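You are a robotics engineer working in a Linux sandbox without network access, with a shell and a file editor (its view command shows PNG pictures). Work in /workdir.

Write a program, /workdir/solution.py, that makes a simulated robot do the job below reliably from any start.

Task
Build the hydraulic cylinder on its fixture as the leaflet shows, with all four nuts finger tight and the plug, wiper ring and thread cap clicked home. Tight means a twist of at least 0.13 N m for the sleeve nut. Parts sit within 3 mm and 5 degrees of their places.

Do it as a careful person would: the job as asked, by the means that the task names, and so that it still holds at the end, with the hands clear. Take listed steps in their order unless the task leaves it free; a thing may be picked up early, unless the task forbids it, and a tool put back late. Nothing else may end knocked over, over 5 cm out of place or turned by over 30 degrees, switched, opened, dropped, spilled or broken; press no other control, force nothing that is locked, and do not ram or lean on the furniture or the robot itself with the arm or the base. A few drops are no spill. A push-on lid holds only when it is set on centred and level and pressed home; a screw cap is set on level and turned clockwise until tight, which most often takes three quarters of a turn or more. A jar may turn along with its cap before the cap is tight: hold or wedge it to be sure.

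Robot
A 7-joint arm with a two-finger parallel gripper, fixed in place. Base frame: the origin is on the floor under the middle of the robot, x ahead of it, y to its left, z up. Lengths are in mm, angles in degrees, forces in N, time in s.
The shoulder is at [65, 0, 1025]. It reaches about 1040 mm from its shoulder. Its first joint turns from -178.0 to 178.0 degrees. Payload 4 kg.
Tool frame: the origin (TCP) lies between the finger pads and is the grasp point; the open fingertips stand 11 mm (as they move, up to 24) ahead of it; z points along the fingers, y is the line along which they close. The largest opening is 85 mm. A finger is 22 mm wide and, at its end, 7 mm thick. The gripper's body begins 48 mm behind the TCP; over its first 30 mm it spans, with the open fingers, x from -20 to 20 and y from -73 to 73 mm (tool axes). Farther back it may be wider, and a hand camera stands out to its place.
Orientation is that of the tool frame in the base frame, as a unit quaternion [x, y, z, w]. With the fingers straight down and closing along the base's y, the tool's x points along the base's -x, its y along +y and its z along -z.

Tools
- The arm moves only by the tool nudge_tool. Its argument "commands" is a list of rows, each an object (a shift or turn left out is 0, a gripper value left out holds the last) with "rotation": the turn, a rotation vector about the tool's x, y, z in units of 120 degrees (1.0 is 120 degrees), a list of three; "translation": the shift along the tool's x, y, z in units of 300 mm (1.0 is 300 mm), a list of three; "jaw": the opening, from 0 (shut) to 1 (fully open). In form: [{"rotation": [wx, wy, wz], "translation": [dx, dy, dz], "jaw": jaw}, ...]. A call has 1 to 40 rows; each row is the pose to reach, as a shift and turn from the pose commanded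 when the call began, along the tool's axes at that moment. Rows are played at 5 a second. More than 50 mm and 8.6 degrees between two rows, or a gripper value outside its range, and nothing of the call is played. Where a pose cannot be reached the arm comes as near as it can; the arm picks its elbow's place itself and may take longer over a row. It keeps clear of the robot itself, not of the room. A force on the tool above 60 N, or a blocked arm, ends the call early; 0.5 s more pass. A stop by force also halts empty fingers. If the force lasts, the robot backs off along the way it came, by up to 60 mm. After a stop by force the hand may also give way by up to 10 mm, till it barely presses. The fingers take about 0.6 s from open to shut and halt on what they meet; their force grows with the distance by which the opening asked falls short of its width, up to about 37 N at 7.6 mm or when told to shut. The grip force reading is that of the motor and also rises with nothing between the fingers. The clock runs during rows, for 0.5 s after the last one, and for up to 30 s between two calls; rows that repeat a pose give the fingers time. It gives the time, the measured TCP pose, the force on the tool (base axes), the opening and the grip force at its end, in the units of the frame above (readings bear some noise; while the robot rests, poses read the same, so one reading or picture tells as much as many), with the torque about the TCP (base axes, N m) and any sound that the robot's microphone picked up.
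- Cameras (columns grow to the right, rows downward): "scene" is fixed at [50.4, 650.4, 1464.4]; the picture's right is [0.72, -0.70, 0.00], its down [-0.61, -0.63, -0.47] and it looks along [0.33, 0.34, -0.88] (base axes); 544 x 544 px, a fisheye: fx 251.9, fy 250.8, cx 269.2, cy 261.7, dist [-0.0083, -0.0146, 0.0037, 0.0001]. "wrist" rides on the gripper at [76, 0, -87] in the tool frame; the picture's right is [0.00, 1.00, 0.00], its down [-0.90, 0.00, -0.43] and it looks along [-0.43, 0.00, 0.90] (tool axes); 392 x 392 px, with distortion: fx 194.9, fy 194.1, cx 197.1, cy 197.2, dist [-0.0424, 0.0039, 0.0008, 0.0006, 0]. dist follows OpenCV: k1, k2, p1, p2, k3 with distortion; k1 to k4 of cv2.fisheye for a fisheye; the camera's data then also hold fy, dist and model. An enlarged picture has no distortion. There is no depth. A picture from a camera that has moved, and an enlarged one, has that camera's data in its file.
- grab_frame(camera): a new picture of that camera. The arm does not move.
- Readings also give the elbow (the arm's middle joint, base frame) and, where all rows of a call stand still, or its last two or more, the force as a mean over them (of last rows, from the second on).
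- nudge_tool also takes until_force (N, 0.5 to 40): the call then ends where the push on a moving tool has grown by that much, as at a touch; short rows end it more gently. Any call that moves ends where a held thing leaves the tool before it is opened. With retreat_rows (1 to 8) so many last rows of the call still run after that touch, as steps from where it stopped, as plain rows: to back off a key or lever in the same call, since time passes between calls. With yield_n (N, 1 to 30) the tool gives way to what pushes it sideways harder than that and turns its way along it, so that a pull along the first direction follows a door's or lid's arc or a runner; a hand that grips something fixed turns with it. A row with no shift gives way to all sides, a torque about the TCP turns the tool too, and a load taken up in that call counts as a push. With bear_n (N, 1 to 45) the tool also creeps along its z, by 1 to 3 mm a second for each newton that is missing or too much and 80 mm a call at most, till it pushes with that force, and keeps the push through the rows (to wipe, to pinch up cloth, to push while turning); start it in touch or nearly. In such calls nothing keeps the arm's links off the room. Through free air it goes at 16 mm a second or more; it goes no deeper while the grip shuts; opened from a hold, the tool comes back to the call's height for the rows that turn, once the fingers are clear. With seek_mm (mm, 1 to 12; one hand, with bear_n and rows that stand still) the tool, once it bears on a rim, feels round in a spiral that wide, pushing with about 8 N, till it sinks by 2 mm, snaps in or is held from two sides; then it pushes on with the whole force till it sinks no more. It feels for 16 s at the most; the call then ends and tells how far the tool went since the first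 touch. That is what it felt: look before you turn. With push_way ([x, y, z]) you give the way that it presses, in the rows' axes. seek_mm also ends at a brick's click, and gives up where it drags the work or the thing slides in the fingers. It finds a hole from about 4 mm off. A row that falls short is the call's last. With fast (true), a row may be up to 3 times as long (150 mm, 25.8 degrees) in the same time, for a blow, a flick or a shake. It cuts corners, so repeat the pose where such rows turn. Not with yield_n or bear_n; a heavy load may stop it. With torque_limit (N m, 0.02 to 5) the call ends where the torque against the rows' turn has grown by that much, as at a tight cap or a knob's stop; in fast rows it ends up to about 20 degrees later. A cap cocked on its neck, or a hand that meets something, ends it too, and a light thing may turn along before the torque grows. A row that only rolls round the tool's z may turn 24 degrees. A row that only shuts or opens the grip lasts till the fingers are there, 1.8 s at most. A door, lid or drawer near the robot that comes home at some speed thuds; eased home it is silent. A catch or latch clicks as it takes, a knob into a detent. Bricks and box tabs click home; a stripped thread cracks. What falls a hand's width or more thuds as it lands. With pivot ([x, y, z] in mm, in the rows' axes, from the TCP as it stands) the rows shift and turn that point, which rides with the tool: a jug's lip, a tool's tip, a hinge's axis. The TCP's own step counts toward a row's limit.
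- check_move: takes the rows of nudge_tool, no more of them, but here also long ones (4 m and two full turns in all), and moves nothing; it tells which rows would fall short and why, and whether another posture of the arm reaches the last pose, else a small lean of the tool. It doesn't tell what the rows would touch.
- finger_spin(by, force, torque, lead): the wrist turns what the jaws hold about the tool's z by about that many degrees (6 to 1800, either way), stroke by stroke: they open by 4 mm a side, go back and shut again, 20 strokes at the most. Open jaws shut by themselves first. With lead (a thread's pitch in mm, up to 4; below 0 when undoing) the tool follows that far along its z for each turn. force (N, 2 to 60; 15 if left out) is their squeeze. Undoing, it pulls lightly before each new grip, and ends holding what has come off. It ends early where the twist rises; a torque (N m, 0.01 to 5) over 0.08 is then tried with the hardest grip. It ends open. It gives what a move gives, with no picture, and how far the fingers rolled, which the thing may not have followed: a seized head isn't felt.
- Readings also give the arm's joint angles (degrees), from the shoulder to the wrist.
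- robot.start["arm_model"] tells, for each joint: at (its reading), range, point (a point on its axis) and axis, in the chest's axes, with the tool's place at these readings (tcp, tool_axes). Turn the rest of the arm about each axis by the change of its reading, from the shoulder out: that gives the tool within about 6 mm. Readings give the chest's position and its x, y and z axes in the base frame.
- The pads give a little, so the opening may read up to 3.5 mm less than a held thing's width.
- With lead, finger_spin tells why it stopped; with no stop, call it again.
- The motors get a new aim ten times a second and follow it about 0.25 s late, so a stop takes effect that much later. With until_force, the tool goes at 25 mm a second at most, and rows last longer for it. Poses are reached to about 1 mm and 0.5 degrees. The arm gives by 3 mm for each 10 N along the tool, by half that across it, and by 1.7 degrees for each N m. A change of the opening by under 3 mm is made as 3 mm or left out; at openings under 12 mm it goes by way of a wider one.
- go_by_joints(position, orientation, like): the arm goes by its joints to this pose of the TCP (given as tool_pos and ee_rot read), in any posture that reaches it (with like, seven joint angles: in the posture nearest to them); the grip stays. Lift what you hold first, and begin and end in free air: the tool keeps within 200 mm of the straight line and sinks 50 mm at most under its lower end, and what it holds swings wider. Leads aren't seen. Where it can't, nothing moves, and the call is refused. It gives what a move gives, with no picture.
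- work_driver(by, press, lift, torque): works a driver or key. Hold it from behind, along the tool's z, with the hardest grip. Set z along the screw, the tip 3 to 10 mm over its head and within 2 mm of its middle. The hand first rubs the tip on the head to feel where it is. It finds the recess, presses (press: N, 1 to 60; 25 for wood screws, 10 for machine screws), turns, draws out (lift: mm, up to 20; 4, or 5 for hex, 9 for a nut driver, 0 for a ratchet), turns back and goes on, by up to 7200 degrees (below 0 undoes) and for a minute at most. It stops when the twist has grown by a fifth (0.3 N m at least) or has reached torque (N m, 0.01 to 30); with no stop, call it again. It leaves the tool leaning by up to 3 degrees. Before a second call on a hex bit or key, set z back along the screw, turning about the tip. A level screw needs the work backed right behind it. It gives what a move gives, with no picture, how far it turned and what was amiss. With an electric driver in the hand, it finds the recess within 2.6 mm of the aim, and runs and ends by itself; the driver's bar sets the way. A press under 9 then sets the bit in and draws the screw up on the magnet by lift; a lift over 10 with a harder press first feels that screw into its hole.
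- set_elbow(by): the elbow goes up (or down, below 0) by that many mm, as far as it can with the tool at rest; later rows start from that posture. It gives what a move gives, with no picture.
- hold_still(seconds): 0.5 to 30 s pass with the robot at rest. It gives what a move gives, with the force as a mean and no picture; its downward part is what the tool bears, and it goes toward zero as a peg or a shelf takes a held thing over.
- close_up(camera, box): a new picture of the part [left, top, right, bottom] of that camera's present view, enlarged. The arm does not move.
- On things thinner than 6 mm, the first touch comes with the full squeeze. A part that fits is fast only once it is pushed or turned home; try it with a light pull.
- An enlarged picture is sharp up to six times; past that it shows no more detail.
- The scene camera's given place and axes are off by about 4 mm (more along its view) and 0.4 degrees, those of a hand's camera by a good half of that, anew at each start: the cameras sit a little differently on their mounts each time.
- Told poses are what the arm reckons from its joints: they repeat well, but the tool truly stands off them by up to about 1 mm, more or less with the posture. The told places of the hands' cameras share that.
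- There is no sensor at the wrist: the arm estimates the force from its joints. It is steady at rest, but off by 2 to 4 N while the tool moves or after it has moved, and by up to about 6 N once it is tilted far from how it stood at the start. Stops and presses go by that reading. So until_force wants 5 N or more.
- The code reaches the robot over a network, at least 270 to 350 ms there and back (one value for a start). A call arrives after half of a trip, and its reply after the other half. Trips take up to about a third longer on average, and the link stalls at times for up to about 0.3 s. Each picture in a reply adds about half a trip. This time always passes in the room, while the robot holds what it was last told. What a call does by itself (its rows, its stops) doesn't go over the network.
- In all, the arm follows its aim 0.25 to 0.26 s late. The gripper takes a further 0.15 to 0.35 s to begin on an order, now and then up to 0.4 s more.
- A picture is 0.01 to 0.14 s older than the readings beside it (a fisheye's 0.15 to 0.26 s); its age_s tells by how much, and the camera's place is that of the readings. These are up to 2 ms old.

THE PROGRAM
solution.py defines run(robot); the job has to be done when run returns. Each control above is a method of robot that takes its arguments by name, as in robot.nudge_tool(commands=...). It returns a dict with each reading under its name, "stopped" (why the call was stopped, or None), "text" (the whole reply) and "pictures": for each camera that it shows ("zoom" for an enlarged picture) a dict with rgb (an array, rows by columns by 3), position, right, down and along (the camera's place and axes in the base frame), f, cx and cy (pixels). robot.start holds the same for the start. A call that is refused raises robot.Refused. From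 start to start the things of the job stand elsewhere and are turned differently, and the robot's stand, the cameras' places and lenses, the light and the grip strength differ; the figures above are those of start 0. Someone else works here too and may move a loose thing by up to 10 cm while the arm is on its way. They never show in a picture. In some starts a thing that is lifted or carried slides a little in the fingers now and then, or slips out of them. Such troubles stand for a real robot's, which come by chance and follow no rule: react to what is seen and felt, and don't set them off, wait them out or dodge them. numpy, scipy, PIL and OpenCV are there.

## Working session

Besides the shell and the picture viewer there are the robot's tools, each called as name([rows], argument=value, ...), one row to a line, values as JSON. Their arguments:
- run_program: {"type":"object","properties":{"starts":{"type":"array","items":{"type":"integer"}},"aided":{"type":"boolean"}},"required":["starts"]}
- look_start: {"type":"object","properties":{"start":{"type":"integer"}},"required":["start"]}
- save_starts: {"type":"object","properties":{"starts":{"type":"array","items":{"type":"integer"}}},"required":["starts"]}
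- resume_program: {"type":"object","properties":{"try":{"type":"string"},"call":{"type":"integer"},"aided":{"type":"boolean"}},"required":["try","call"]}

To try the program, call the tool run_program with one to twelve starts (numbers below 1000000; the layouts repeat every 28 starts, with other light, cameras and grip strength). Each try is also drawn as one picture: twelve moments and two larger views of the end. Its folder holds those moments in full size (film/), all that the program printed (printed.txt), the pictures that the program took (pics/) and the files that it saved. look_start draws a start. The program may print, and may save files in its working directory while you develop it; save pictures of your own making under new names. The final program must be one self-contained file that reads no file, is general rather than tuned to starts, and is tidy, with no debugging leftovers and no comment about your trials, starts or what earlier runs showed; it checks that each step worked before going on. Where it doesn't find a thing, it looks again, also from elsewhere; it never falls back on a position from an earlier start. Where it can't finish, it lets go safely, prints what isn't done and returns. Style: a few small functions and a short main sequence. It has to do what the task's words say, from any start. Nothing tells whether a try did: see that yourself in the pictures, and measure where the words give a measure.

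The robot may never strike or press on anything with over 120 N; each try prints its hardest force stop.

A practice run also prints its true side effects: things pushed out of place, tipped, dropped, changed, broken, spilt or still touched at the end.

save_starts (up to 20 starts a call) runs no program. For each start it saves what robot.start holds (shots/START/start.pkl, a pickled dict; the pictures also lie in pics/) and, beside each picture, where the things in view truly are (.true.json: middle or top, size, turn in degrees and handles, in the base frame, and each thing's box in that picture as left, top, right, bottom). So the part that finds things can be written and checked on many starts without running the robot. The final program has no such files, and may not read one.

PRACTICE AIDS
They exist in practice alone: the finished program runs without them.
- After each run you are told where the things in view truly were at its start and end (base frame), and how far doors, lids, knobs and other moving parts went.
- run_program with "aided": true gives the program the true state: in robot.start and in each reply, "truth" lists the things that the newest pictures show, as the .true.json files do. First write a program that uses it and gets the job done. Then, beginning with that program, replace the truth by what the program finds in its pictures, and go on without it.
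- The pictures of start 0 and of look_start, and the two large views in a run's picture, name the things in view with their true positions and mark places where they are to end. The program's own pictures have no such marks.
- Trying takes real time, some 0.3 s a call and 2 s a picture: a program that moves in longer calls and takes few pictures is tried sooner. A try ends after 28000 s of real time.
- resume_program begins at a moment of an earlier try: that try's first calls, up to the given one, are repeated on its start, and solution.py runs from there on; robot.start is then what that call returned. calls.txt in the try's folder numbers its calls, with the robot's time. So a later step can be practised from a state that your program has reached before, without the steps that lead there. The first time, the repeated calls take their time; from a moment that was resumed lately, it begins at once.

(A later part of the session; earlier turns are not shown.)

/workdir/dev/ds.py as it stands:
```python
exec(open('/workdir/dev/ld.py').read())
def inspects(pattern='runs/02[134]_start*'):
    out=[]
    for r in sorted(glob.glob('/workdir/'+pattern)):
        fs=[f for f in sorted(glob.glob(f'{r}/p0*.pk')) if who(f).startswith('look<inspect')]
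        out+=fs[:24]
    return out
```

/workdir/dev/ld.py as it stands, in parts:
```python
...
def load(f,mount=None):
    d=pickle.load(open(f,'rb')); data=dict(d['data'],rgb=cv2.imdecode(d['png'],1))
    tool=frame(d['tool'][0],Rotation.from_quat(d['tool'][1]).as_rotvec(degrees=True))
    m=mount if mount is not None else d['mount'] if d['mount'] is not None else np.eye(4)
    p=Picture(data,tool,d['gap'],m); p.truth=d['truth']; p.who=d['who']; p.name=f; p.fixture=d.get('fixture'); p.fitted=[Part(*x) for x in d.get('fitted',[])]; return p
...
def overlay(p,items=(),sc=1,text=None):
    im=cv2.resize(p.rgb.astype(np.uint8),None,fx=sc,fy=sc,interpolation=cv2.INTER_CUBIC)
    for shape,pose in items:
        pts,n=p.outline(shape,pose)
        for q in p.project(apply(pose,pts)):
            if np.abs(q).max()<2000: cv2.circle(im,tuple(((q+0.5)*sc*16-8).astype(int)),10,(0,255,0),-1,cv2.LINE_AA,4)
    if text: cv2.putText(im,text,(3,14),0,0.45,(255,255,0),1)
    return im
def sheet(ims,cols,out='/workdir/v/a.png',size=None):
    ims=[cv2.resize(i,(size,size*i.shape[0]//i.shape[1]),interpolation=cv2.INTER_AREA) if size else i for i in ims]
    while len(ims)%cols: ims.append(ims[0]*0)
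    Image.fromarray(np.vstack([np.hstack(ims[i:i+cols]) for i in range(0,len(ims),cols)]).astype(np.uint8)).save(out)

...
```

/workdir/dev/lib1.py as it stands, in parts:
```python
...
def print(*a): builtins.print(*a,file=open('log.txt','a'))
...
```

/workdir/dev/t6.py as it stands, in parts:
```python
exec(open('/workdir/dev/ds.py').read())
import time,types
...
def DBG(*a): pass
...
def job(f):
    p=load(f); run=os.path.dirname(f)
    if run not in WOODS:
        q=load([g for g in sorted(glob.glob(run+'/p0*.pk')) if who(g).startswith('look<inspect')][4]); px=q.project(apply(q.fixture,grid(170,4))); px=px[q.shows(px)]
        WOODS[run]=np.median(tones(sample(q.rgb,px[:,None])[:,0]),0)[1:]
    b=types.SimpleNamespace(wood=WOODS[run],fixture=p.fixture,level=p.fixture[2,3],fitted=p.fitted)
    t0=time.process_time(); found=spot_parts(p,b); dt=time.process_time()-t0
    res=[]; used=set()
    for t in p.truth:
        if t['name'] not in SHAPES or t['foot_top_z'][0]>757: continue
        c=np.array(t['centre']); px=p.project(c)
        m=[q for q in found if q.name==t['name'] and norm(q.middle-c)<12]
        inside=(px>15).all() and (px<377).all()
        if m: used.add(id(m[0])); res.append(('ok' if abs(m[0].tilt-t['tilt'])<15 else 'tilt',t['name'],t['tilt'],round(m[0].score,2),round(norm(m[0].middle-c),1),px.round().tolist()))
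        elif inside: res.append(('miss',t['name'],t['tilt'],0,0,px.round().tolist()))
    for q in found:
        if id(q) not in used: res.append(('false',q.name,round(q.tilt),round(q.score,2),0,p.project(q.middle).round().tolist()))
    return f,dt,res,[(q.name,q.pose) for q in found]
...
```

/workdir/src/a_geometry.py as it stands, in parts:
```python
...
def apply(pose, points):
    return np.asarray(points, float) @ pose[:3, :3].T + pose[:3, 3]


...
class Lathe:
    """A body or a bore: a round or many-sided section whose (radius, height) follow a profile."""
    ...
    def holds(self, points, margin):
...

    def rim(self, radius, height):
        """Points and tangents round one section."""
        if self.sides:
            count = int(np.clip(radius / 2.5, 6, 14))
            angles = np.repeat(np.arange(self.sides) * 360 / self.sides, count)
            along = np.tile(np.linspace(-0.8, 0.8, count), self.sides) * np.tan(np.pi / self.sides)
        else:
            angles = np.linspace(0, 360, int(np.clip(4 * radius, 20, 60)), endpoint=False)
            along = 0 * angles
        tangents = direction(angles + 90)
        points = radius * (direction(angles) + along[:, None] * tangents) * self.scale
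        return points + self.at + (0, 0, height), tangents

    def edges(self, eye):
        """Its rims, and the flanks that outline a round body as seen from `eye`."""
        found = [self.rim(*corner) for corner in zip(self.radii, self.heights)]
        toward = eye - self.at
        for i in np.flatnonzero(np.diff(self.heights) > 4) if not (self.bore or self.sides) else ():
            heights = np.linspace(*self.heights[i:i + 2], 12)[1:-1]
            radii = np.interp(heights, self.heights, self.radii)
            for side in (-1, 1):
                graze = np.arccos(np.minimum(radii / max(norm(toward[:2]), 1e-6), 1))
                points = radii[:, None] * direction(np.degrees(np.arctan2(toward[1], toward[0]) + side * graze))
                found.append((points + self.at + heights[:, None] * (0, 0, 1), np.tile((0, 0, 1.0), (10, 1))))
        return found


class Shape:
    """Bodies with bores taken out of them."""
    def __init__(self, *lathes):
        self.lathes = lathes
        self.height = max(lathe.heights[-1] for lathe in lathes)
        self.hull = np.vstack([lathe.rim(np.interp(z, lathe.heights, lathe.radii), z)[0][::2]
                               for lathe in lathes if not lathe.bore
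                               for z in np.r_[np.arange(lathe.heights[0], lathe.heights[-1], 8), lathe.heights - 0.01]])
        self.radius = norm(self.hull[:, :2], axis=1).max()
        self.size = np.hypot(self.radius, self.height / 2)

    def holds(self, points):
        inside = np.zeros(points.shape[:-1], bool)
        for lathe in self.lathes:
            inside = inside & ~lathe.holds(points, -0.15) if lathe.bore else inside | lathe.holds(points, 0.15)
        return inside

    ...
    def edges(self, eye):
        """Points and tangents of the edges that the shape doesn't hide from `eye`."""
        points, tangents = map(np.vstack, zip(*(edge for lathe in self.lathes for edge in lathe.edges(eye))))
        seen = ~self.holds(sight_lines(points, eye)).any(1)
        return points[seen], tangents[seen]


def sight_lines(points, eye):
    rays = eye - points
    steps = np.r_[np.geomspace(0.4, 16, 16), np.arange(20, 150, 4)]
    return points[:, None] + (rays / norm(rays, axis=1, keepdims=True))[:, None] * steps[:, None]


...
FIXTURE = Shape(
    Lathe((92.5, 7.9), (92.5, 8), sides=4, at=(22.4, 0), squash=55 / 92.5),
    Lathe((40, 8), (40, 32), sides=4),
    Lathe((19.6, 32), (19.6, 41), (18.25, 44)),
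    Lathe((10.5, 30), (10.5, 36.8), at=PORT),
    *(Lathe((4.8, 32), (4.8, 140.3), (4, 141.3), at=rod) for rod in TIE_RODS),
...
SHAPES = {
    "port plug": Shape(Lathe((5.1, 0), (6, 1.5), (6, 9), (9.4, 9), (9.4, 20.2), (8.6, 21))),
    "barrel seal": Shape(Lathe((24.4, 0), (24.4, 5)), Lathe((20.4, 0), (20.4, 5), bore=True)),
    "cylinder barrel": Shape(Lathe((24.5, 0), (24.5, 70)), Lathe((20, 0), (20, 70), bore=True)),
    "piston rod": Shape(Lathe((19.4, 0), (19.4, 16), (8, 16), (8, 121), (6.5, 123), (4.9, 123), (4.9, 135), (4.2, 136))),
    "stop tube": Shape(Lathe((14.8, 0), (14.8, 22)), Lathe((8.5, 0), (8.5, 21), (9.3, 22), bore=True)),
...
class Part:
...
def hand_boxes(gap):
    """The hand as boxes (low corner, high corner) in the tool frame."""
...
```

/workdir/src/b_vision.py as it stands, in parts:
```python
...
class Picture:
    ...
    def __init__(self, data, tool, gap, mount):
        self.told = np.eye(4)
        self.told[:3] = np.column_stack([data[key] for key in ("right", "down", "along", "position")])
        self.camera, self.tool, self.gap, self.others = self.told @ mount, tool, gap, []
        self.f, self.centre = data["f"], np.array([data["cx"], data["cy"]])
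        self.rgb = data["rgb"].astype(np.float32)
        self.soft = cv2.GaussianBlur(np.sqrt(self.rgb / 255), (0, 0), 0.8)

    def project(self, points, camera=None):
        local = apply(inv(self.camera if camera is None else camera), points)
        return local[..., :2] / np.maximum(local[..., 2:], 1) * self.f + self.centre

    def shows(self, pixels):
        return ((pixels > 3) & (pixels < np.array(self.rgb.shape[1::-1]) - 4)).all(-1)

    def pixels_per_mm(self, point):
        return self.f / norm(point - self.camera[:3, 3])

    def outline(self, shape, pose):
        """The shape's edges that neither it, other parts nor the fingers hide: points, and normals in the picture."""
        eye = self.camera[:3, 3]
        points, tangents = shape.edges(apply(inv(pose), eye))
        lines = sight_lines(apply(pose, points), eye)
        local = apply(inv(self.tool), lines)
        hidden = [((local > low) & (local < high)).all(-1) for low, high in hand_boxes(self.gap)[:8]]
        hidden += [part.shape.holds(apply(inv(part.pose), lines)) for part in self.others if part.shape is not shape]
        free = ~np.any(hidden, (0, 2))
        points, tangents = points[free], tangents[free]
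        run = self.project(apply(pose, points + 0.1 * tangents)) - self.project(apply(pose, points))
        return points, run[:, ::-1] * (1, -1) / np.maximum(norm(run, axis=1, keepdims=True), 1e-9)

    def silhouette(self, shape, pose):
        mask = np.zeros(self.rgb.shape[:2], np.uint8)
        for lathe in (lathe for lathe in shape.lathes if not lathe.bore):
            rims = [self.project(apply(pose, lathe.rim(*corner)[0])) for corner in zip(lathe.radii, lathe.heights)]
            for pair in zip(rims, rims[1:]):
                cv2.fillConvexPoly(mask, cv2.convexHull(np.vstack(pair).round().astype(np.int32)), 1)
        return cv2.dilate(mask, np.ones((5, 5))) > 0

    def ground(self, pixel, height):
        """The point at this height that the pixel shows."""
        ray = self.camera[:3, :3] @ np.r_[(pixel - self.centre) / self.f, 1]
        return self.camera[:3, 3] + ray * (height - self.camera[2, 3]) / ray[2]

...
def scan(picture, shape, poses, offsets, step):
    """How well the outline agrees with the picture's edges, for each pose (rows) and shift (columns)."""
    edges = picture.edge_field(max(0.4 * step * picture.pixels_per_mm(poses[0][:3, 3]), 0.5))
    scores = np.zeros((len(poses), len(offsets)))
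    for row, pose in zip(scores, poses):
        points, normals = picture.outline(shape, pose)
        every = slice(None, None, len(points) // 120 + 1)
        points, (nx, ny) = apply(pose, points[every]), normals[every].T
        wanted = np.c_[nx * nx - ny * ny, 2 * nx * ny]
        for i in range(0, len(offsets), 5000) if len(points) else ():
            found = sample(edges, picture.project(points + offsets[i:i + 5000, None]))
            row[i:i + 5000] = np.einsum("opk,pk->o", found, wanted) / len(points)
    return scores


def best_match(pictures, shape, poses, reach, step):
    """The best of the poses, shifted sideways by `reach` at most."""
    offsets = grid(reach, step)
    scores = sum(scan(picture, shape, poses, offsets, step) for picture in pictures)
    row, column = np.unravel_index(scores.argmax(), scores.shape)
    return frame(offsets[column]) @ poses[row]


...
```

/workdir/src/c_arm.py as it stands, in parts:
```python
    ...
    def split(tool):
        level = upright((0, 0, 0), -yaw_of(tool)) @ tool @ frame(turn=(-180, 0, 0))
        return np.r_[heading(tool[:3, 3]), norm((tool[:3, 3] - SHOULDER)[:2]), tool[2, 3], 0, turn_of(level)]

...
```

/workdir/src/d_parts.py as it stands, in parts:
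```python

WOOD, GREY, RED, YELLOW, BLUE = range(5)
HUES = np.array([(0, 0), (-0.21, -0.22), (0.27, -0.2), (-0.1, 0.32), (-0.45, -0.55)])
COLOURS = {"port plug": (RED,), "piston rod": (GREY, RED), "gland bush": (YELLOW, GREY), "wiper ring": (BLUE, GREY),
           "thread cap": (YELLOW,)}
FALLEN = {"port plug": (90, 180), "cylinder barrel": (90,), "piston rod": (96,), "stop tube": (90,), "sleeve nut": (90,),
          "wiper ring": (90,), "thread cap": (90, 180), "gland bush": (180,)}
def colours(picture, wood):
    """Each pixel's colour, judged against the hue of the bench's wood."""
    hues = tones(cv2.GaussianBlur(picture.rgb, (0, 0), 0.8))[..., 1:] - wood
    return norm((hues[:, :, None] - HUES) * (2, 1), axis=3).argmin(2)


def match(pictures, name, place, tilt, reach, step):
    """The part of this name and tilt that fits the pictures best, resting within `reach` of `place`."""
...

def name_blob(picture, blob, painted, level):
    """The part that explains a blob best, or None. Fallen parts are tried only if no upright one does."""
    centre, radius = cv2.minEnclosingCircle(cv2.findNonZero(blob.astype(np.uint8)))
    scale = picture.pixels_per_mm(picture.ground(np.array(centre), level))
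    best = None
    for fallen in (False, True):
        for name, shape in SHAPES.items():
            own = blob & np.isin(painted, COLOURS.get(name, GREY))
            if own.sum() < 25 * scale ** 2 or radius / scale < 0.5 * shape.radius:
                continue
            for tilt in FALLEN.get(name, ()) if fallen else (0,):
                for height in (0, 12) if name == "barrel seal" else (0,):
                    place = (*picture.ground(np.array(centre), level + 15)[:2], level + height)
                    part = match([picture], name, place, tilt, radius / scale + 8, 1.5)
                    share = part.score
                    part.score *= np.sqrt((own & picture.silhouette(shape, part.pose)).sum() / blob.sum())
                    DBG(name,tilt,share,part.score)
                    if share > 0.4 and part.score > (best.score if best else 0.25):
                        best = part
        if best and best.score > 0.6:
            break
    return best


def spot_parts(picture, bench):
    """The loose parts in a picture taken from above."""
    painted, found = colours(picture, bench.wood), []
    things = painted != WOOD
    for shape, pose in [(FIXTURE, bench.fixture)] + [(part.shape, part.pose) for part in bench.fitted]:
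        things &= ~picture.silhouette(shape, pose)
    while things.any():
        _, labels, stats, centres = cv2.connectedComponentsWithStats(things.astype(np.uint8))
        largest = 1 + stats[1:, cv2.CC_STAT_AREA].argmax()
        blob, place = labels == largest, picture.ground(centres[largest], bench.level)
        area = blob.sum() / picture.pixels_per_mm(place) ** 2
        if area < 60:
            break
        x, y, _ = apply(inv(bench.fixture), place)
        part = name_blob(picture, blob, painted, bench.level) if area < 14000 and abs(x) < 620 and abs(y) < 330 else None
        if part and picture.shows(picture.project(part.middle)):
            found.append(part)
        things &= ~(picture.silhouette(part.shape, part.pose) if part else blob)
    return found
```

```bash
kill -- -$(cat /tmp/bash_jobs.1000/6d5a4c266f4b/pid); cd /workdir; export OMP_NUM_THREADS=1 OPENBLAS_NUM_THREADS=1; cat > dev/t7.py <<'EOF'
exec(open('/workdir/dev/t6.py').read().split("if __name__")[0])
import cProfile,pstats
fs=inspects('runs/024_start34')
pr=cProfile.Profile(); pr.enable()
for f in fs[:3]: print(job(f)[1:3])
pr.disable(); pstats.Stats(pr).sort_stats('tottime').print_stats(10)
EOF
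timeout 300 python dev/t7.py 2>&1 | cut -c1-420 | grep -v '^$'
```

```text
(7.086319386, [('ok', 'barrel seal', 0, np.float64(0.95), np.float64(1.7), [325.0, 251.0]), ('ok', 'cylinder barrel', 0, np.float64(0.95), np.float64(2.0), [367.0, 334.0]), ('ok', 'piston rod', 0, np.float64(0.84), np.float64(2.0), [173.0, 117.0]), ('ok', 'stop tube', 0, np.float64(0.98), np.float64(2.0), [276.0, 322.0]), ('ok', 'gland bush', 0, np.float64(0.95), np.float64(2.6), [280.0, 81.0])])
(10.291408968999999, [('ok', 'cylinder barrel', 0, np.float64(0.97), np.float64(1.2), [86.0, 175.0]), ('ok', 'stop tube', 0, np.float64(0.98), np.float64(1.4), [20.0, 227.0]), ('ok', 'sleeve nut', 0, np.float64(0.85), np.float64(2.1), [160.0, 227.0]), ('ok', 'sleeve nut', 0, np.float64(0.96), np.float64(2.9), [364.0, 170.0]), ('ok', 'wiper ring', 0, np.float64(0.94), np.float64(2.2), [291.0, 244.0]), ('ok', 'thread c
(5.209720209, [('ok', 'sleeve nut', 0, np.float64(0.9), np.float64(1.3), [98.0, 192.0]), ('ok', 'sleeve nut', 0, np.float64(0.92), np.float64(1.3), [48.0, 262.0]), ('ok', 'wiper ring', 0, np.float64(0.9), np.float64(1.2), [54.0, 351.0]), ('ok', 'thread cap', 0, np.float64(0.93), np.float64(1.3), [27.0, 226.0])])
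         2399499 function calls in 22.726 seconds
   Ordered by: internal time
   List reduced from 277 to 10 due to restriction <10>
   ncalls  tottime  percall  cumtime  percall filename:lineno(function)
    48934    3.967    0.000    3.967    0.000 {method 'reduce' of 'numpy.ufunc' objects}
    19019    3.192    0.000    5.523    0.000 /workdir/src/b_vision.py:15(project)
    44530    2.354    0.000    2.367    0.000 /workdir/src/a_geometry.py:48(apply)
      149    1.955    0.013   17.674    0.119 /workdir/src/b_vision.py:74(scan)
     1778    1.766    0.001    1.766    0.001 {remap}
     1737    1.681    0.001   10.022    0.006 /workdir/src/b_vision.py:25(outline)
     4048    1.478    0.000    2.351    0.001 /workdir/src/a_geometry.py:86(holds)
     3474    0.827    0.000    1.345    0.000 /workdir/src/a_geometry.py:153(sight_lines)
    10445    0.418    0.000    0.418    0.000 {built-in method numpy._core._multiarray_umath.interp}
```

```bash
cd /workdir; export OMP_NUM_THREADS=1 OPENBLAS_NUM_THREADS=1; python - <<'EOF'
s=open('src/b_vision.py').read()
s=s.replace('''        lines = sight_lines(apply(pose, points), eye)
        local = apply(inv(self.tool), lines)
        hidden = [((local > low) & (local < high)).all(-1) for low, high in hand_boxes(self.gap)[:8]]
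        hidden += [part.shape.holds(apply(inv(part.pose), lines)) for part in self.others if part.shape is not shape]
        free = ~np.any(hidden, (0, 2))
        points, tangents = points[free], tangents[free]
''','''        start, end = apply(inv(self.tool) @ pose, points)[:, None, None], apply(inv(self.tool), eye)
        walls = (hand_boxes(self.gap)[:8] - start) / (end - start)
        hidden = (np.maximum(walls.min(2).max(2), 0.003) < walls.max(2).min(2)).any(1)
        for part in (part for part in self.others if part.shape is not shape):
            hidden |= part.shape.holds(sight_lines(apply(inv(part.pose) @ pose, points), apply(inv(part.pose), eye))).any(1)
        points, tangents = points[~hidden], tangents[~hidden]
''')
a=s.index('    scores = np.zeros((len(poses)'); b=s.index('def best_match')
s=s[:a]+'''    shifts = (offsets @ picture.camera[:3, :3]).T.astype(np.float32)[..., None]
    f, (cx, cy) = np.float32(picture.f), picture.centre.astype(np.float32)
    scores = np.zeros((len(poses), len(offsets)))
    for row, pose in zip(scores, poses):
        points, normals = picture.outline(shape, pose)
        if len(points):
            every = slice(None, None, len(points) // 120 + 1)
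            x, y, depth = apply(inv(picture.camera) @ pose, points[every]).T.astype(np.float32)[:, None] + shifts
            nx, ny = normals[every].T
            wanted = np.c_[nx * nx - ny * ny, 2 * nx * ny].astype(np.float32)
            found = cv2.remap(edges, f * x / depth + cx, f * y / depth + cy, cv2.INTER_LINEAR)
            row[:] = found.reshape(len(offsets), -1) @ wanted.ravel() / len(wanted)
    return scores


'''+s[b:]
s=s.replace('''        self.f, self.centre = data["f"]''','''        self.inward = inv(self.camera)
        self.f, self.centre = data["f"]''') if False else s
open('src/b_vision.py','w').write(s)
s=open('src/a_geometry.py').read()
s=s.replace('''        seen = ~self.holds(sight_lines(points, eye)).any(1)
''','''        seen = ~self.holds(sight_lines(points, eye, 2 * self.size)).any(1)
''').replace('''def sight_lines(points, eye):
    rays = eye - points
    steps = np.r_[np.geomspace(0.4, 16, 16), np.arange(20, 150, 4)]''','''def sight_lines(points, eye, length=150):
    rays = eye - points
    steps = np.r_[np.geomspace(0.4, 16, 16), np.arange(20, min(length, 150), 4)]''')
open('src/a_geometry.py','w').write(s)
s=open('src/d_parts.py').read()
a=s.index('def name_blob'); b=s.index('def spot_parts')
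s=s[:a]+'''def name_blob(picture, blob, painted, level):
    """The part that explains a blob best, or None. Upright parts of the blob's size are tried first."""
    centre, radius = cv2.minEnclosingCircle(cv2.findNonZero(blob.astype(np.uint8)))
    place = picture.ground(np.array(centre), level + 15)
    scale = picture.pixels_per_mm(place)
    radius, best = radius / scale, None
    guesses = [(name, 0, 0) for name in SHAPES] + [("barrel seal", 0, REST_HEIGHT)]
    guesses.sort(key=lambda guess: abs(np.log(SHAPES[guess[0]].radius * 1.15 / radius)))
    for name, tilt, height in guesses + [(name, tilt, 0) for name, tilts in FALLEN.items() for tilt in tilts]:
        shape, own = SHAPES[name], blob & np.isin(painted, COLOURS.get(name, GREY))
        if own.sum() < 25 * scale ** 2 or radius < 0.5 * (shape.size if tilt else shape.radius):
            continue
        part = match([picture], name, (*place[:2], level + height), tilt, radius + 8, 1.5)
        share = part.score
        part.score *= np.sqrt((own & picture.silhouette(shape, part.pose)).sum() / blob.sum())
        DBG(name,tilt,share,part.score)
        if share > 0.5 and part.score > (best.score if best else 0.3):
            best = part
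            if best.score > 0.8:
                break
    return best


'''+s[b:]
s=s.replace('WOOD, GREY, RED','REST_HEIGHT = 12\nWOOD, GREY, RED')
open('src/d_parts.py','w').write(s)
EOF
timeout 300 python dev/t7.py 2>&1 | cut -c1-120 | grep -v '^$'
```

```text
(1.227659322, [('miss', 'barrel seal', 0, 0, 0, [325.0, 251.0]), ('ok', 'cylinder barrel', 0, np.float64(0.95), np.float
(2.0761156639999996, [('ok', 'cylinder barrel', 0, np.float64(0.97), np.float64(1.2), [86.0, 175.0]), ('ok', 'stop tube'
(0.8171037069999998, [('ok', 'sleeve nut', 0, np.float64(0.9), np.float64(1.3), [98.0, 192.0]), ('ok', 'sleeve nut', 0, 
         779659 function calls in 4.181 seconds
   Ordered by: internal time
   List reduced from 277 to 10 due to restriction <10>
   ncalls  tottime  percall  cumtime  percall filename:lineno(function)
       54    0.804    0.015    2.933    0.054 /workdir/src/b_vision.py:74(scan)
    13736    0.791    0.000    0.791    0.000 {method 'reduce' of 'numpy.ufunc' objects}
      661    0.550    0.001    0.550    0.001 {remap}
     1467    0.253    0.000    0.407    0.000 /workdir/src/a_geometry.py:86(holds)
      661    0.089    0.000    0.172    0.000 /workdir/src/a_geometry.py:153(sight_lines)
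    15998    0.078    0.000    0.082    0.000 /workdir/src/a_geometry.py:48(apply)
      661    0.076    0.000    1.445    0.002 /workdir/src/b_vision.py:25(outline)
     3490    0.072    0.000    0.072    0.000 {built-in method numpy._core._multiarray_umath.interp}
     3659    0.072    0.000    0.271    0.000 /workdir/src/a_geometry.py:96(rim)
       54    0.069    0.001    0.575    0.011 /workdir/src/b_vision.py:51(edge_field)
```

```bash
cd /workdir; export OMP_NUM_THREADS=1 OPENBLAS_NUM_THREADS=1; python - <<'EOF'
s=open('src/d_parts.py').read()
a=s.index('def name_blob'); b=s.index('def spot_parts')
s=s[:a]+'''def attitudes(name):
    """The ways in which a part may rest, as (tilt, height above the bench)."""
    return [(0, 0), (0, REST_HEIGHT)] if name == "barrel seal" else [(tilt, 0) for tilt in (0, *FALLEN.get(name, ()))]


def name_blob(picture, blob, painted, level):
    """The part that explains a blob best, or None. Lying parts are tried only if no standing one does."""
    centre, radius = cv2.minEnclosingCircle(cv2.findNonZero(blob.astype(np.uint8)))
    place = picture.ground(np.array(centre), level + 15)
    scale = picture.pixels_per_mm(place)
    radius, best = radius / scale, None
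    for lying in (False, True):
        for name, shape in SHAPES.items():
            own = blob & np.isin(painted, COLOURS.get(name, GREY))
            if own.sum() < 25 * scale ** 2 or radius < 0.5 * (shape.size if lying else shape.radius):
                continue
            for tilt, height in (attitude for attitude in attitudes(name) if bool(attitude[0] % 180) == lying):
                part = match([picture], name, (*place[:2], level + height), tilt, radius + 8, 1.5)
                share = part.score
                part.score *= np.sqrt((own & picture.silhouette(shape, part.pose)).sum() / blob.sum())
                DBG(name,tilt,share,part.score)
                if share > 0.5 and part.score > (best.score if best else 0.3):
                    best = part
        if best and best.score > 0.75:
            break
    return best


'''+s[b:]
open('src/d_parts.py','w').write(s)
EOF
time timeout 570 python dev/t6.py 2
```

```text
time [ 2.5 18.8 42. ] 134
port plug up {'ok': 18, 'tilt': 0, 'miss': 1, 'false': 0} score [0.51 0.65 0.82] err [1.4 2.8] false []
port plug fallen {'ok': 20, 'tilt': 0, 'miss': 0, 'false': 1} score [0.7  0.71 0.88] err [1.4 2. ] false [0.35]
barrel seal up {'ok': 21, 'tilt': 0, 'miss': 1, 'false': 4} score [0.85 0.88 0.93] err [ 0.8 11.7] false [0.95, 0.95, 0.93, 0.84]
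cylinder barrel up {'ok': 22, 'tilt': 0, 'miss': 0, 'false': 0} score [0.87 0.95 0.98] err [1.1 2.5] false []
cylinder barrel fallen {'ok': 9, 'tilt': 0, 'miss': 1, 'false': 12} score [0.56 0.85 0.98] err [1.4 9.4] false [0.93, 0.65, 0.6, 0.58, 0.58, 0.55]
piston rod up {'ok': 22, 'tilt': 0, 'miss': 0, 'false': 0} score [0.73 0.77 0.85] err [0.9 2.7] false []
piston rod fallen {'ok': 5, 'tilt': 0, 'miss': 9, 'false': 2} score [0.46 0.52 0.62] err [1.5 6.8] false [0.46, 0.42]
stop tube up {'ok': 22, 'tilt': 0, 'miss': 0, 'false': 0} score [0.67 0.83 0.9 ] err [0.9 2.7] false []
stop tube fallen {'ok': 1, 'tilt': 0, 'miss': 0, 'false': 7} score [0.96 0.96 0.96] err [0.8 0.8] false [0.71, 0.62, 0.62, 0.61, 0.52, 0.49]
gland bush up {'ok': 31, 'tilt': 0, 'miss': 0, 'false': 0} score [0.62 0.74 0.82] err [1.3 2.2] false []
head cap up {'ok': 27, 'tilt': 0, 'miss': 0, 'false': 0} score [0.67 0.74 0.87] err [0.9 2.3] false []
sleeve nut up {'ok': 98, 'tilt': 0, 'miss': 3, 'false': 2} score [0.64 0.75 0.9 ] err [1.  2.9] false [0.59, 0.57]
sleeve nut fallen {'ok': 0, 'tilt': 0, 'miss': 0, 'false': 18} score  err  false [0.93, 0.75, 0.66, 0.63, 0.57, 0.57]
wiper ring up {'ok': 18, 'tilt': 0, 'miss': 1, 'false': 2} score [0.74 0.75 0.89] err [0.9 2.9] false [0.65, 0.59]
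wiper ring fallen {'ok': 0, 'tilt': 0, 'miss': 0, 'false': 37} score  err  false [0.83, 0.83, 0.8, 0.77, 0.74, 0.69]
thread cap up {'ok': 31, 'tilt': 0, 'miss': 0, 'false': 1} score [0.72 0.8  0.86] err [1.  3.3] false [0.38]
real	7m37.948s
user	14m56.060s
sys	0m5.584s
```

```bash
cd /workdir; cat > dev/t8.py <<'EOF'
exec(open('/workdir/dev/ds.py').read())
R=pickle.load(open('v/R.pk','rb')); ims=[]
for f,dt,res,found in R:
    for x in res:
        k,n,tilt,score,err,px=x
        if eval(sys.argv[1]):
            p=load(f); im=overlay(p,[(SHAPES[a],b) for a,b in found],2)
            im=cv2.copyMakeBorder(im,200,200,200,200,0); c=(np.array(px)*2+200).astype(int); h=int(sys.argv[2])
            im=cv2.resize(im[c[1]-h:c[1]+h,c[0]-h:c[0]+h],(190,190),interpolation=cv2.INTER_AREA)
            cv2.putText(im,f"{k} {n[:9]} {tilt} {score}",(2,12),0,0.42,(255,255,0)); cv2.putText(im,f[-11:-9]+' '+f[-7:-3],(2,186),0,0.42,(255,255,0)); ims.append(im)
print(len(ims)); sheet(ims[:40],8)
EOF
python dev/t8.py "k=='miss' or k=='false' and score>0.6" 130
```

```text
42
```

View /workdir/v/a.png

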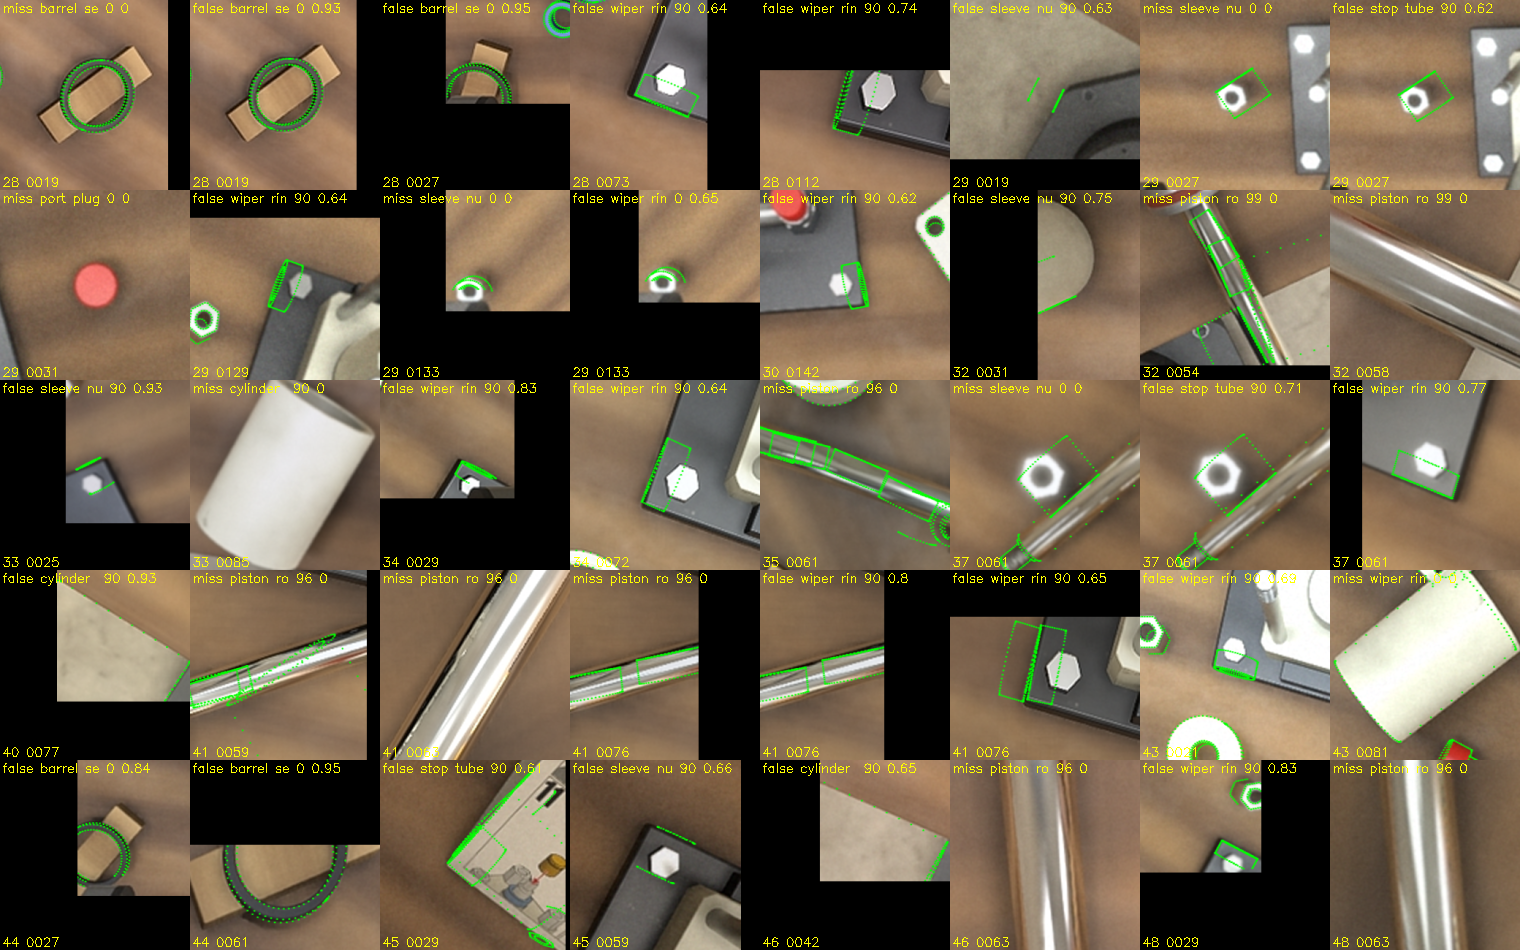

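```bash
cd /workdir; export OMP_NUM_THREADS=1 OPENBLAS_NUM_THREADS=1; cat > dev/t9.py <<'EOF'
exec(open('/workdir/dev/t6.py').read().split("if __name__")[0])
ims=[]
for a in sys.argv[1:]:
    r,n=a.split(':'); f=glob.glob(f'/workdir/runs/02*_start{r}/p{int(n):04d}.pk')[0]; p=load(f)
    for t in p.truth:
        if t['name'] in SHAPES and (t['tilt']>5 or t['name']=='port plug') and p.shows(p.project(np.array(t['centre']))):
            q=match([p],t['name'],(*t['centre'][:2],p.fixture[2,3]),t['tilt'],8,1.5)
            print(a,t['name'],t['tilt'],round(q.score,2),(q.middle-t['centre']).round(1),p.pixels_per_mm(q.middle).round(2))
            im=overlay(p,[(q.shape,q.pose)],3); im=cv2.copyMakeBorder(im,400,400,400,400,0); c=(p.project(q.middle)*3+400).astype(int); h=int(min(399,q.shape.size*p.pixels_per_mm(q.middle)*3.4))
            ims.append(cv2.resize(im[c[1]-h:c[1]+h,c[0]-h:c[0]+h],(520,520),interpolation=cv2.INTER_AREA))
sheet(ims[:6],3)
EOF
python dev/t9.py 29:31 35:61 41:59 41:63 46:63 48:63
```

```text
29:31 port plug 0 0.55 [-0.   0.1  0.1] 1.48
35:61 piston rod 96 0.5 [-0.5  1.6 -0.2] 1.45
41:59 piston rod 96 0.59 [-0.1  1.9 -1. ] 1.45
41:63 piston rod 96 0.47 [-0.3 -0.4 -1. ] 3.0
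46:63 piston rod 96 0.5 [ 0.   0.2 -0.5] 3.06
48:63 piston rod 96 0.52 [ 0.3 -0.1 -0.6] 3.01
```

View /workdir/v/a.png

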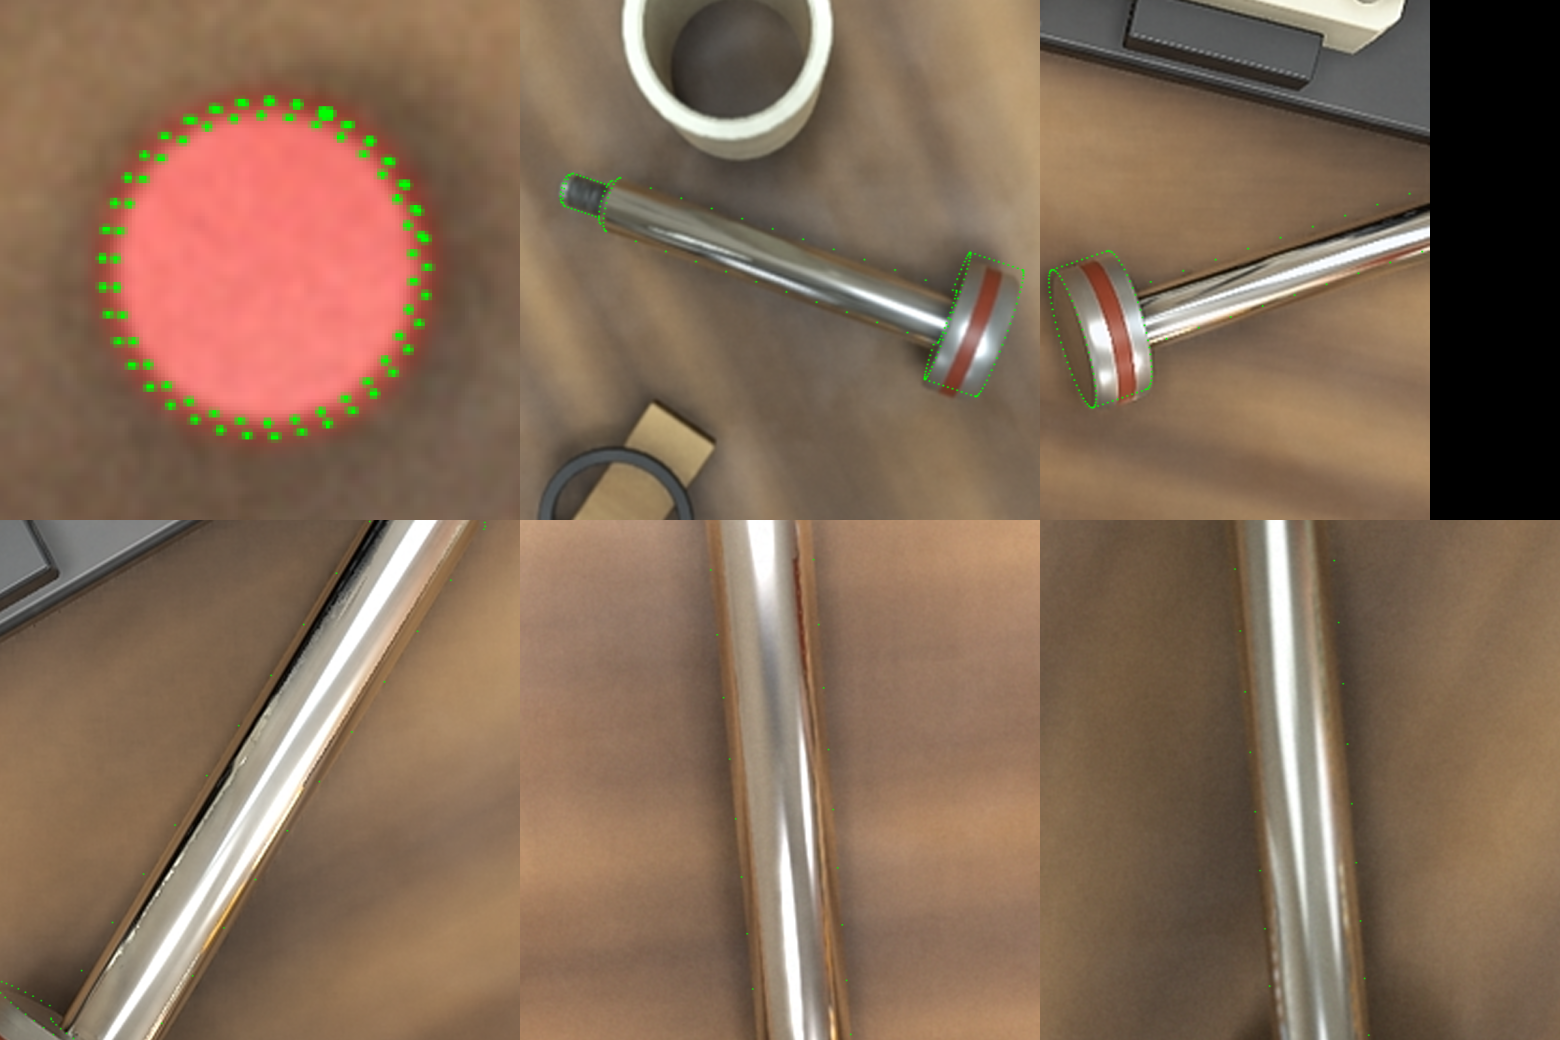

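```bash
cd /workdir; export OMP_NUM_THREADS=1 OPENBLAS_NUM_THREADS=1; python - <<'EOF'
s=open('src/a_geometry.py').read()
s=s.replace('''    def rim(self, radius, height):
        """Points and tangents round one section."""
        if self.sides:
            count = int(np.clip(radius / 2.5, 6, 14))
            angles = np.repeat(np.arange(self.sides) * 360 / self.sides, count)
            along = np.tile(np.linspace(-0.8, 0.8, count), self.sides) * np.tan(np.pi / self.sides)''','''    def rim(self, radius, height, span=0.8):
        """Points and tangents round one section, over `span` of each side."""
        if self.sides:
            count = int(np.clip(radius / 2.5, 6, 14))
            angles = np.repeat(np.arange(self.sides) * 360 / self.sides, count)
            along = np.tile(np.linspace(-span, span, count), self.sides) * np.tan(np.pi / self.sides)''')
s=s.replace('''            heights = np.linspace(*self.heights[i:i + 2], 12)[1:-1]
''','''            low, high = self.heights[i:i + 2]
            heights = np.linspace(low, high, int(np.clip(high - low, 6, 24)))[1:-1]
''').replace("np.tile((0, 0, 1.0), (10, 1))","np.tile((0, 0, 1.0), (len(heights), 1))")
s=s.replace("lathe.heights, lathe.radii), z)[0][::2]","lathe.heights, lathe.radii), z, 1)[0][::2]")
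s=s.replace('''Shape(Lathe((19.4, 0), (19.4, 16), (8, 16), (8, 121), (6.5, 123), (4.9, 123), (4.9, 135), (4.2, 136))),''','''Shape(Lathe((19.4, 0), (19.4, 5.5), (19.4, 10.5), (19.4, 16), (8, 16), (8, 121), (6.5, 123), (4.9, 123),
                              (4.9, 135), (4.2, 136))),''')
open('src/a_geometry.py','w').write(s)
s=open('src/b_vision.py').read()
s=s.replace("def silhouette(self, shape, pose):","def silhouette(self, shape, pose, margin=0):").replace("lathe.rim(*corner)[0])) for corner","lathe.rim(*corner, 1)[0])) for corner").replace("cv2.dilate(mask, np.ones((5, 5))) > 0","cv2.dilate(mask, np.ones((2 * margin + 1,) * 2)) > 0")
open('src/b_vision.py','w').write(s)
s=open('src/d_parts.py').read()
a=s.index('def attitudes')
s=s[:a]+'''def attitudes(name, fallen=True):
    """The ways in which a part may rest, as (tilt, height above the bench)."""
    if name == "barrel seal":
        return [(0, 0), (0, REST_HEIGHT)]
    return [(tilt, 0) for tilt in (0, *(FALLEN.get(name, ()) if fallen else ()))]


def name_blob(picture, outline, painted, bench, wanted):
    """The part that explains a blob best, or None. Only the wanted part is also tried as fallen."""
    blob = cv2.drawContours(np.zeros(painted.shape, np.uint8), [outline], 0, 1, cv2.FILLED) > 0
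    centre, radius = cv2.minEnclosingCircle(outline)
    place = picture.ground(np.array(centre), bench.level + 15)
    scale = picture.pixels_per_mm(place)
    matches = []
    for name in bench.missing():
        shape, own = SHAPES[name], blob & np.isin(painted, COLOURS.get(name, GREY))
        if own.sum() < 25 * scale ** 2 or radius < 0.5 * shape.radius * scale:
            continue
        for tilt, height in attitudes(name, name == wanted):
            part = match([picture], name, (*place[:2], bench.level + height), tilt, radius / scale + 8, 1.5)
            shown = picture.silhouette(shape, part.pose)
            overlap = (shown & (own | blob & (painted == WOOD))).sum() / (shown | blob).sum()
            DBG(name,tilt,part.score,overlap)
            if part.score > 0.35 and overlap > 0.15:
                matches.append(Part(name, part.pose, part.score * np.sqrt(overlap)))
    return max(matches, key=lambda part: part.score, default=None)


def spot_parts(picture, bench, wanted):
    """The loose parts in a picture taken from above."""
    painted, found = colours(picture, bench.wood), []
    things = painted != WOOD
    for shape, pose in [(FIXTURE, bench.fixture)] + [(part.shape, part.pose) for part in bench.fitted]:
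        things &= ~picture.silhouette(shape, pose, 3)
    for _ in range(40):
        outlines, _ = cv2.findContours(things.astype(np.uint8), cv2.RETR_EXTERNAL, cv2.CHAIN_APPROX_NONE)
        outline = max(outlines, key=cv2.contourArea, default=np.zeros((1, 1, 2), np.int32))
        place = picture.ground(outline.mean((0, 1)), bench.level)
        area = cv2.contourArea(outline) / picture.pixels_per_mm(place) ** 2
        if area < 60:
            break
        x, y, _ = apply(inv(bench.fixture), place)
        part = name_blob(picture, outline, painted, bench, wanted) if area < 14000 and abs(x) < 620 and abs(y) < 330 else None
        if part is None:
            things &= cv2.drawContours(np.zeros(things.shape, np.uint8), [outline], 0, 1, cv2.FILLED) == 0
            continue
        things &= ~picture.silhouette(part.shape, part.pose, 3)
        if picture.shows(picture.project(part.hull)).mean() > 0.7:
            found.append(part)
    return found
'''
open('src/d_parts.py','w').write(s)
s=open('dev/t6.py').read()
s=s.replace("fitted=p.fitted)","fitted=p.fitted,missing=lambda:[n for n in SHAPES if sum(q.name==n for q in p.fitted)<(4 if 'nut' in n else 1)])\n    fallen=[t['name'] for t in p.truth if t['name'] in SHAPES and t['tilt']>5 and p.shows(p.project(np.array(t['centre'])))]; wanted=fallen[0] if fallen else b.missing()[int(f[-7:-3])//2%len(b.missing())]").replace("spot_parts(p,b)","spot_parts(p,b,wanted)").replace("inside=(px>15).all() and (px<377).all()","inside=(px>15).all() and (px<377).all() and (t['tilt']<5 or t['name']==wanted)")
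open('dev/t6.py','w').write(s)
EOF
time timeout 570 python dev/t6.py 2;  python dev/t8.py "k in('miss','tilt') or k=='false' and score>0.45" 130
```

```text
time [ 1.9  8.4 22.8] 134
port plug up {'ok': 19, 'tilt': 0, 'miss': 0, 'false': 0} score [0.47 0.55 0.75] err [1.2 2.8] false []
port plug fallen {'ok': 16, 'tilt': 4, 'miss': 0, 'false': 0} score [0.47 0.72 0.77] err [1.4 2. ] false []
barrel seal up {'ok': 12, 'tilt': 0, 'miss': 6, 'false': 4} score [0.45 0.79 0.87] err [ 0.9 11.7] false [0.9, 0.9, 0.84, 0.4]
cylinder barrel up {'ok': 22, 'tilt': 0, 'miss': 0, 'false': 1} score [0.79 0.86 0.94] err [1.1 2.5] false [0.32]
cylinder barrel fallen {'ok': 9, 'tilt': 0, 'miss': 1, 'false': 2} score [0.49 0.83 0.96] err [1.4 9.4] false [0.36, 0.3]
piston rod up {'ok': 19, 'tilt': 0, 'miss': 0, 'false': 0} score [0.49 0.51 0.58] err [1.1 2.8] false []
piston rod fallen {'ok': 11, 'tilt': 0, 'miss': 2, 'false': 1} score [0.25 0.28 0.38] err [1.6 3.5] false [0.3]
stop tube up {'ok': 21, 'tilt': 0, 'miss': 0, 'false': 0} score [0.63 0.76 0.8 ] err [0.9 2.6] false []
stop tube fallen {'ok': 1, 'tilt': 0, 'miss': 0, 'false': 1} score [0.8 0.8 0.8] err [0.8 0.8] false [0.28]
gland bush up {'ok': 28, 'tilt': 0, 'miss': 2, 'false': 0} score [0.61 0.71 0.79] err [1.3 2.2] false []
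head cap up {'ok': 24, 'tilt': 0, 'miss': 0, 'false': 0} score [0.63 0.72 0.85] err [0.9 2.3] false []
sleeve nut up {'ok': 98, 'tilt': 0, 'miss': 0, 'false': 3} score [0.5  0.63 0.76] err [ 1.  10.1] false [0.49, 0.28, 0.19]
wiper ring up {'ok': 17, 'tilt': 0, 'miss': 1, 'false': 1} score [0.7  0.72 0.85] err [0.9 2.9] false [0.3]
thread cap up {'ok': 29, 'tilt': 0, 'miss': 0, 'false': 0} score [0.72 0.78 0.85] err [1.  3.3] false []
20
real	3m50.687s
user	7m27.015s
sys	0m2.900s
```

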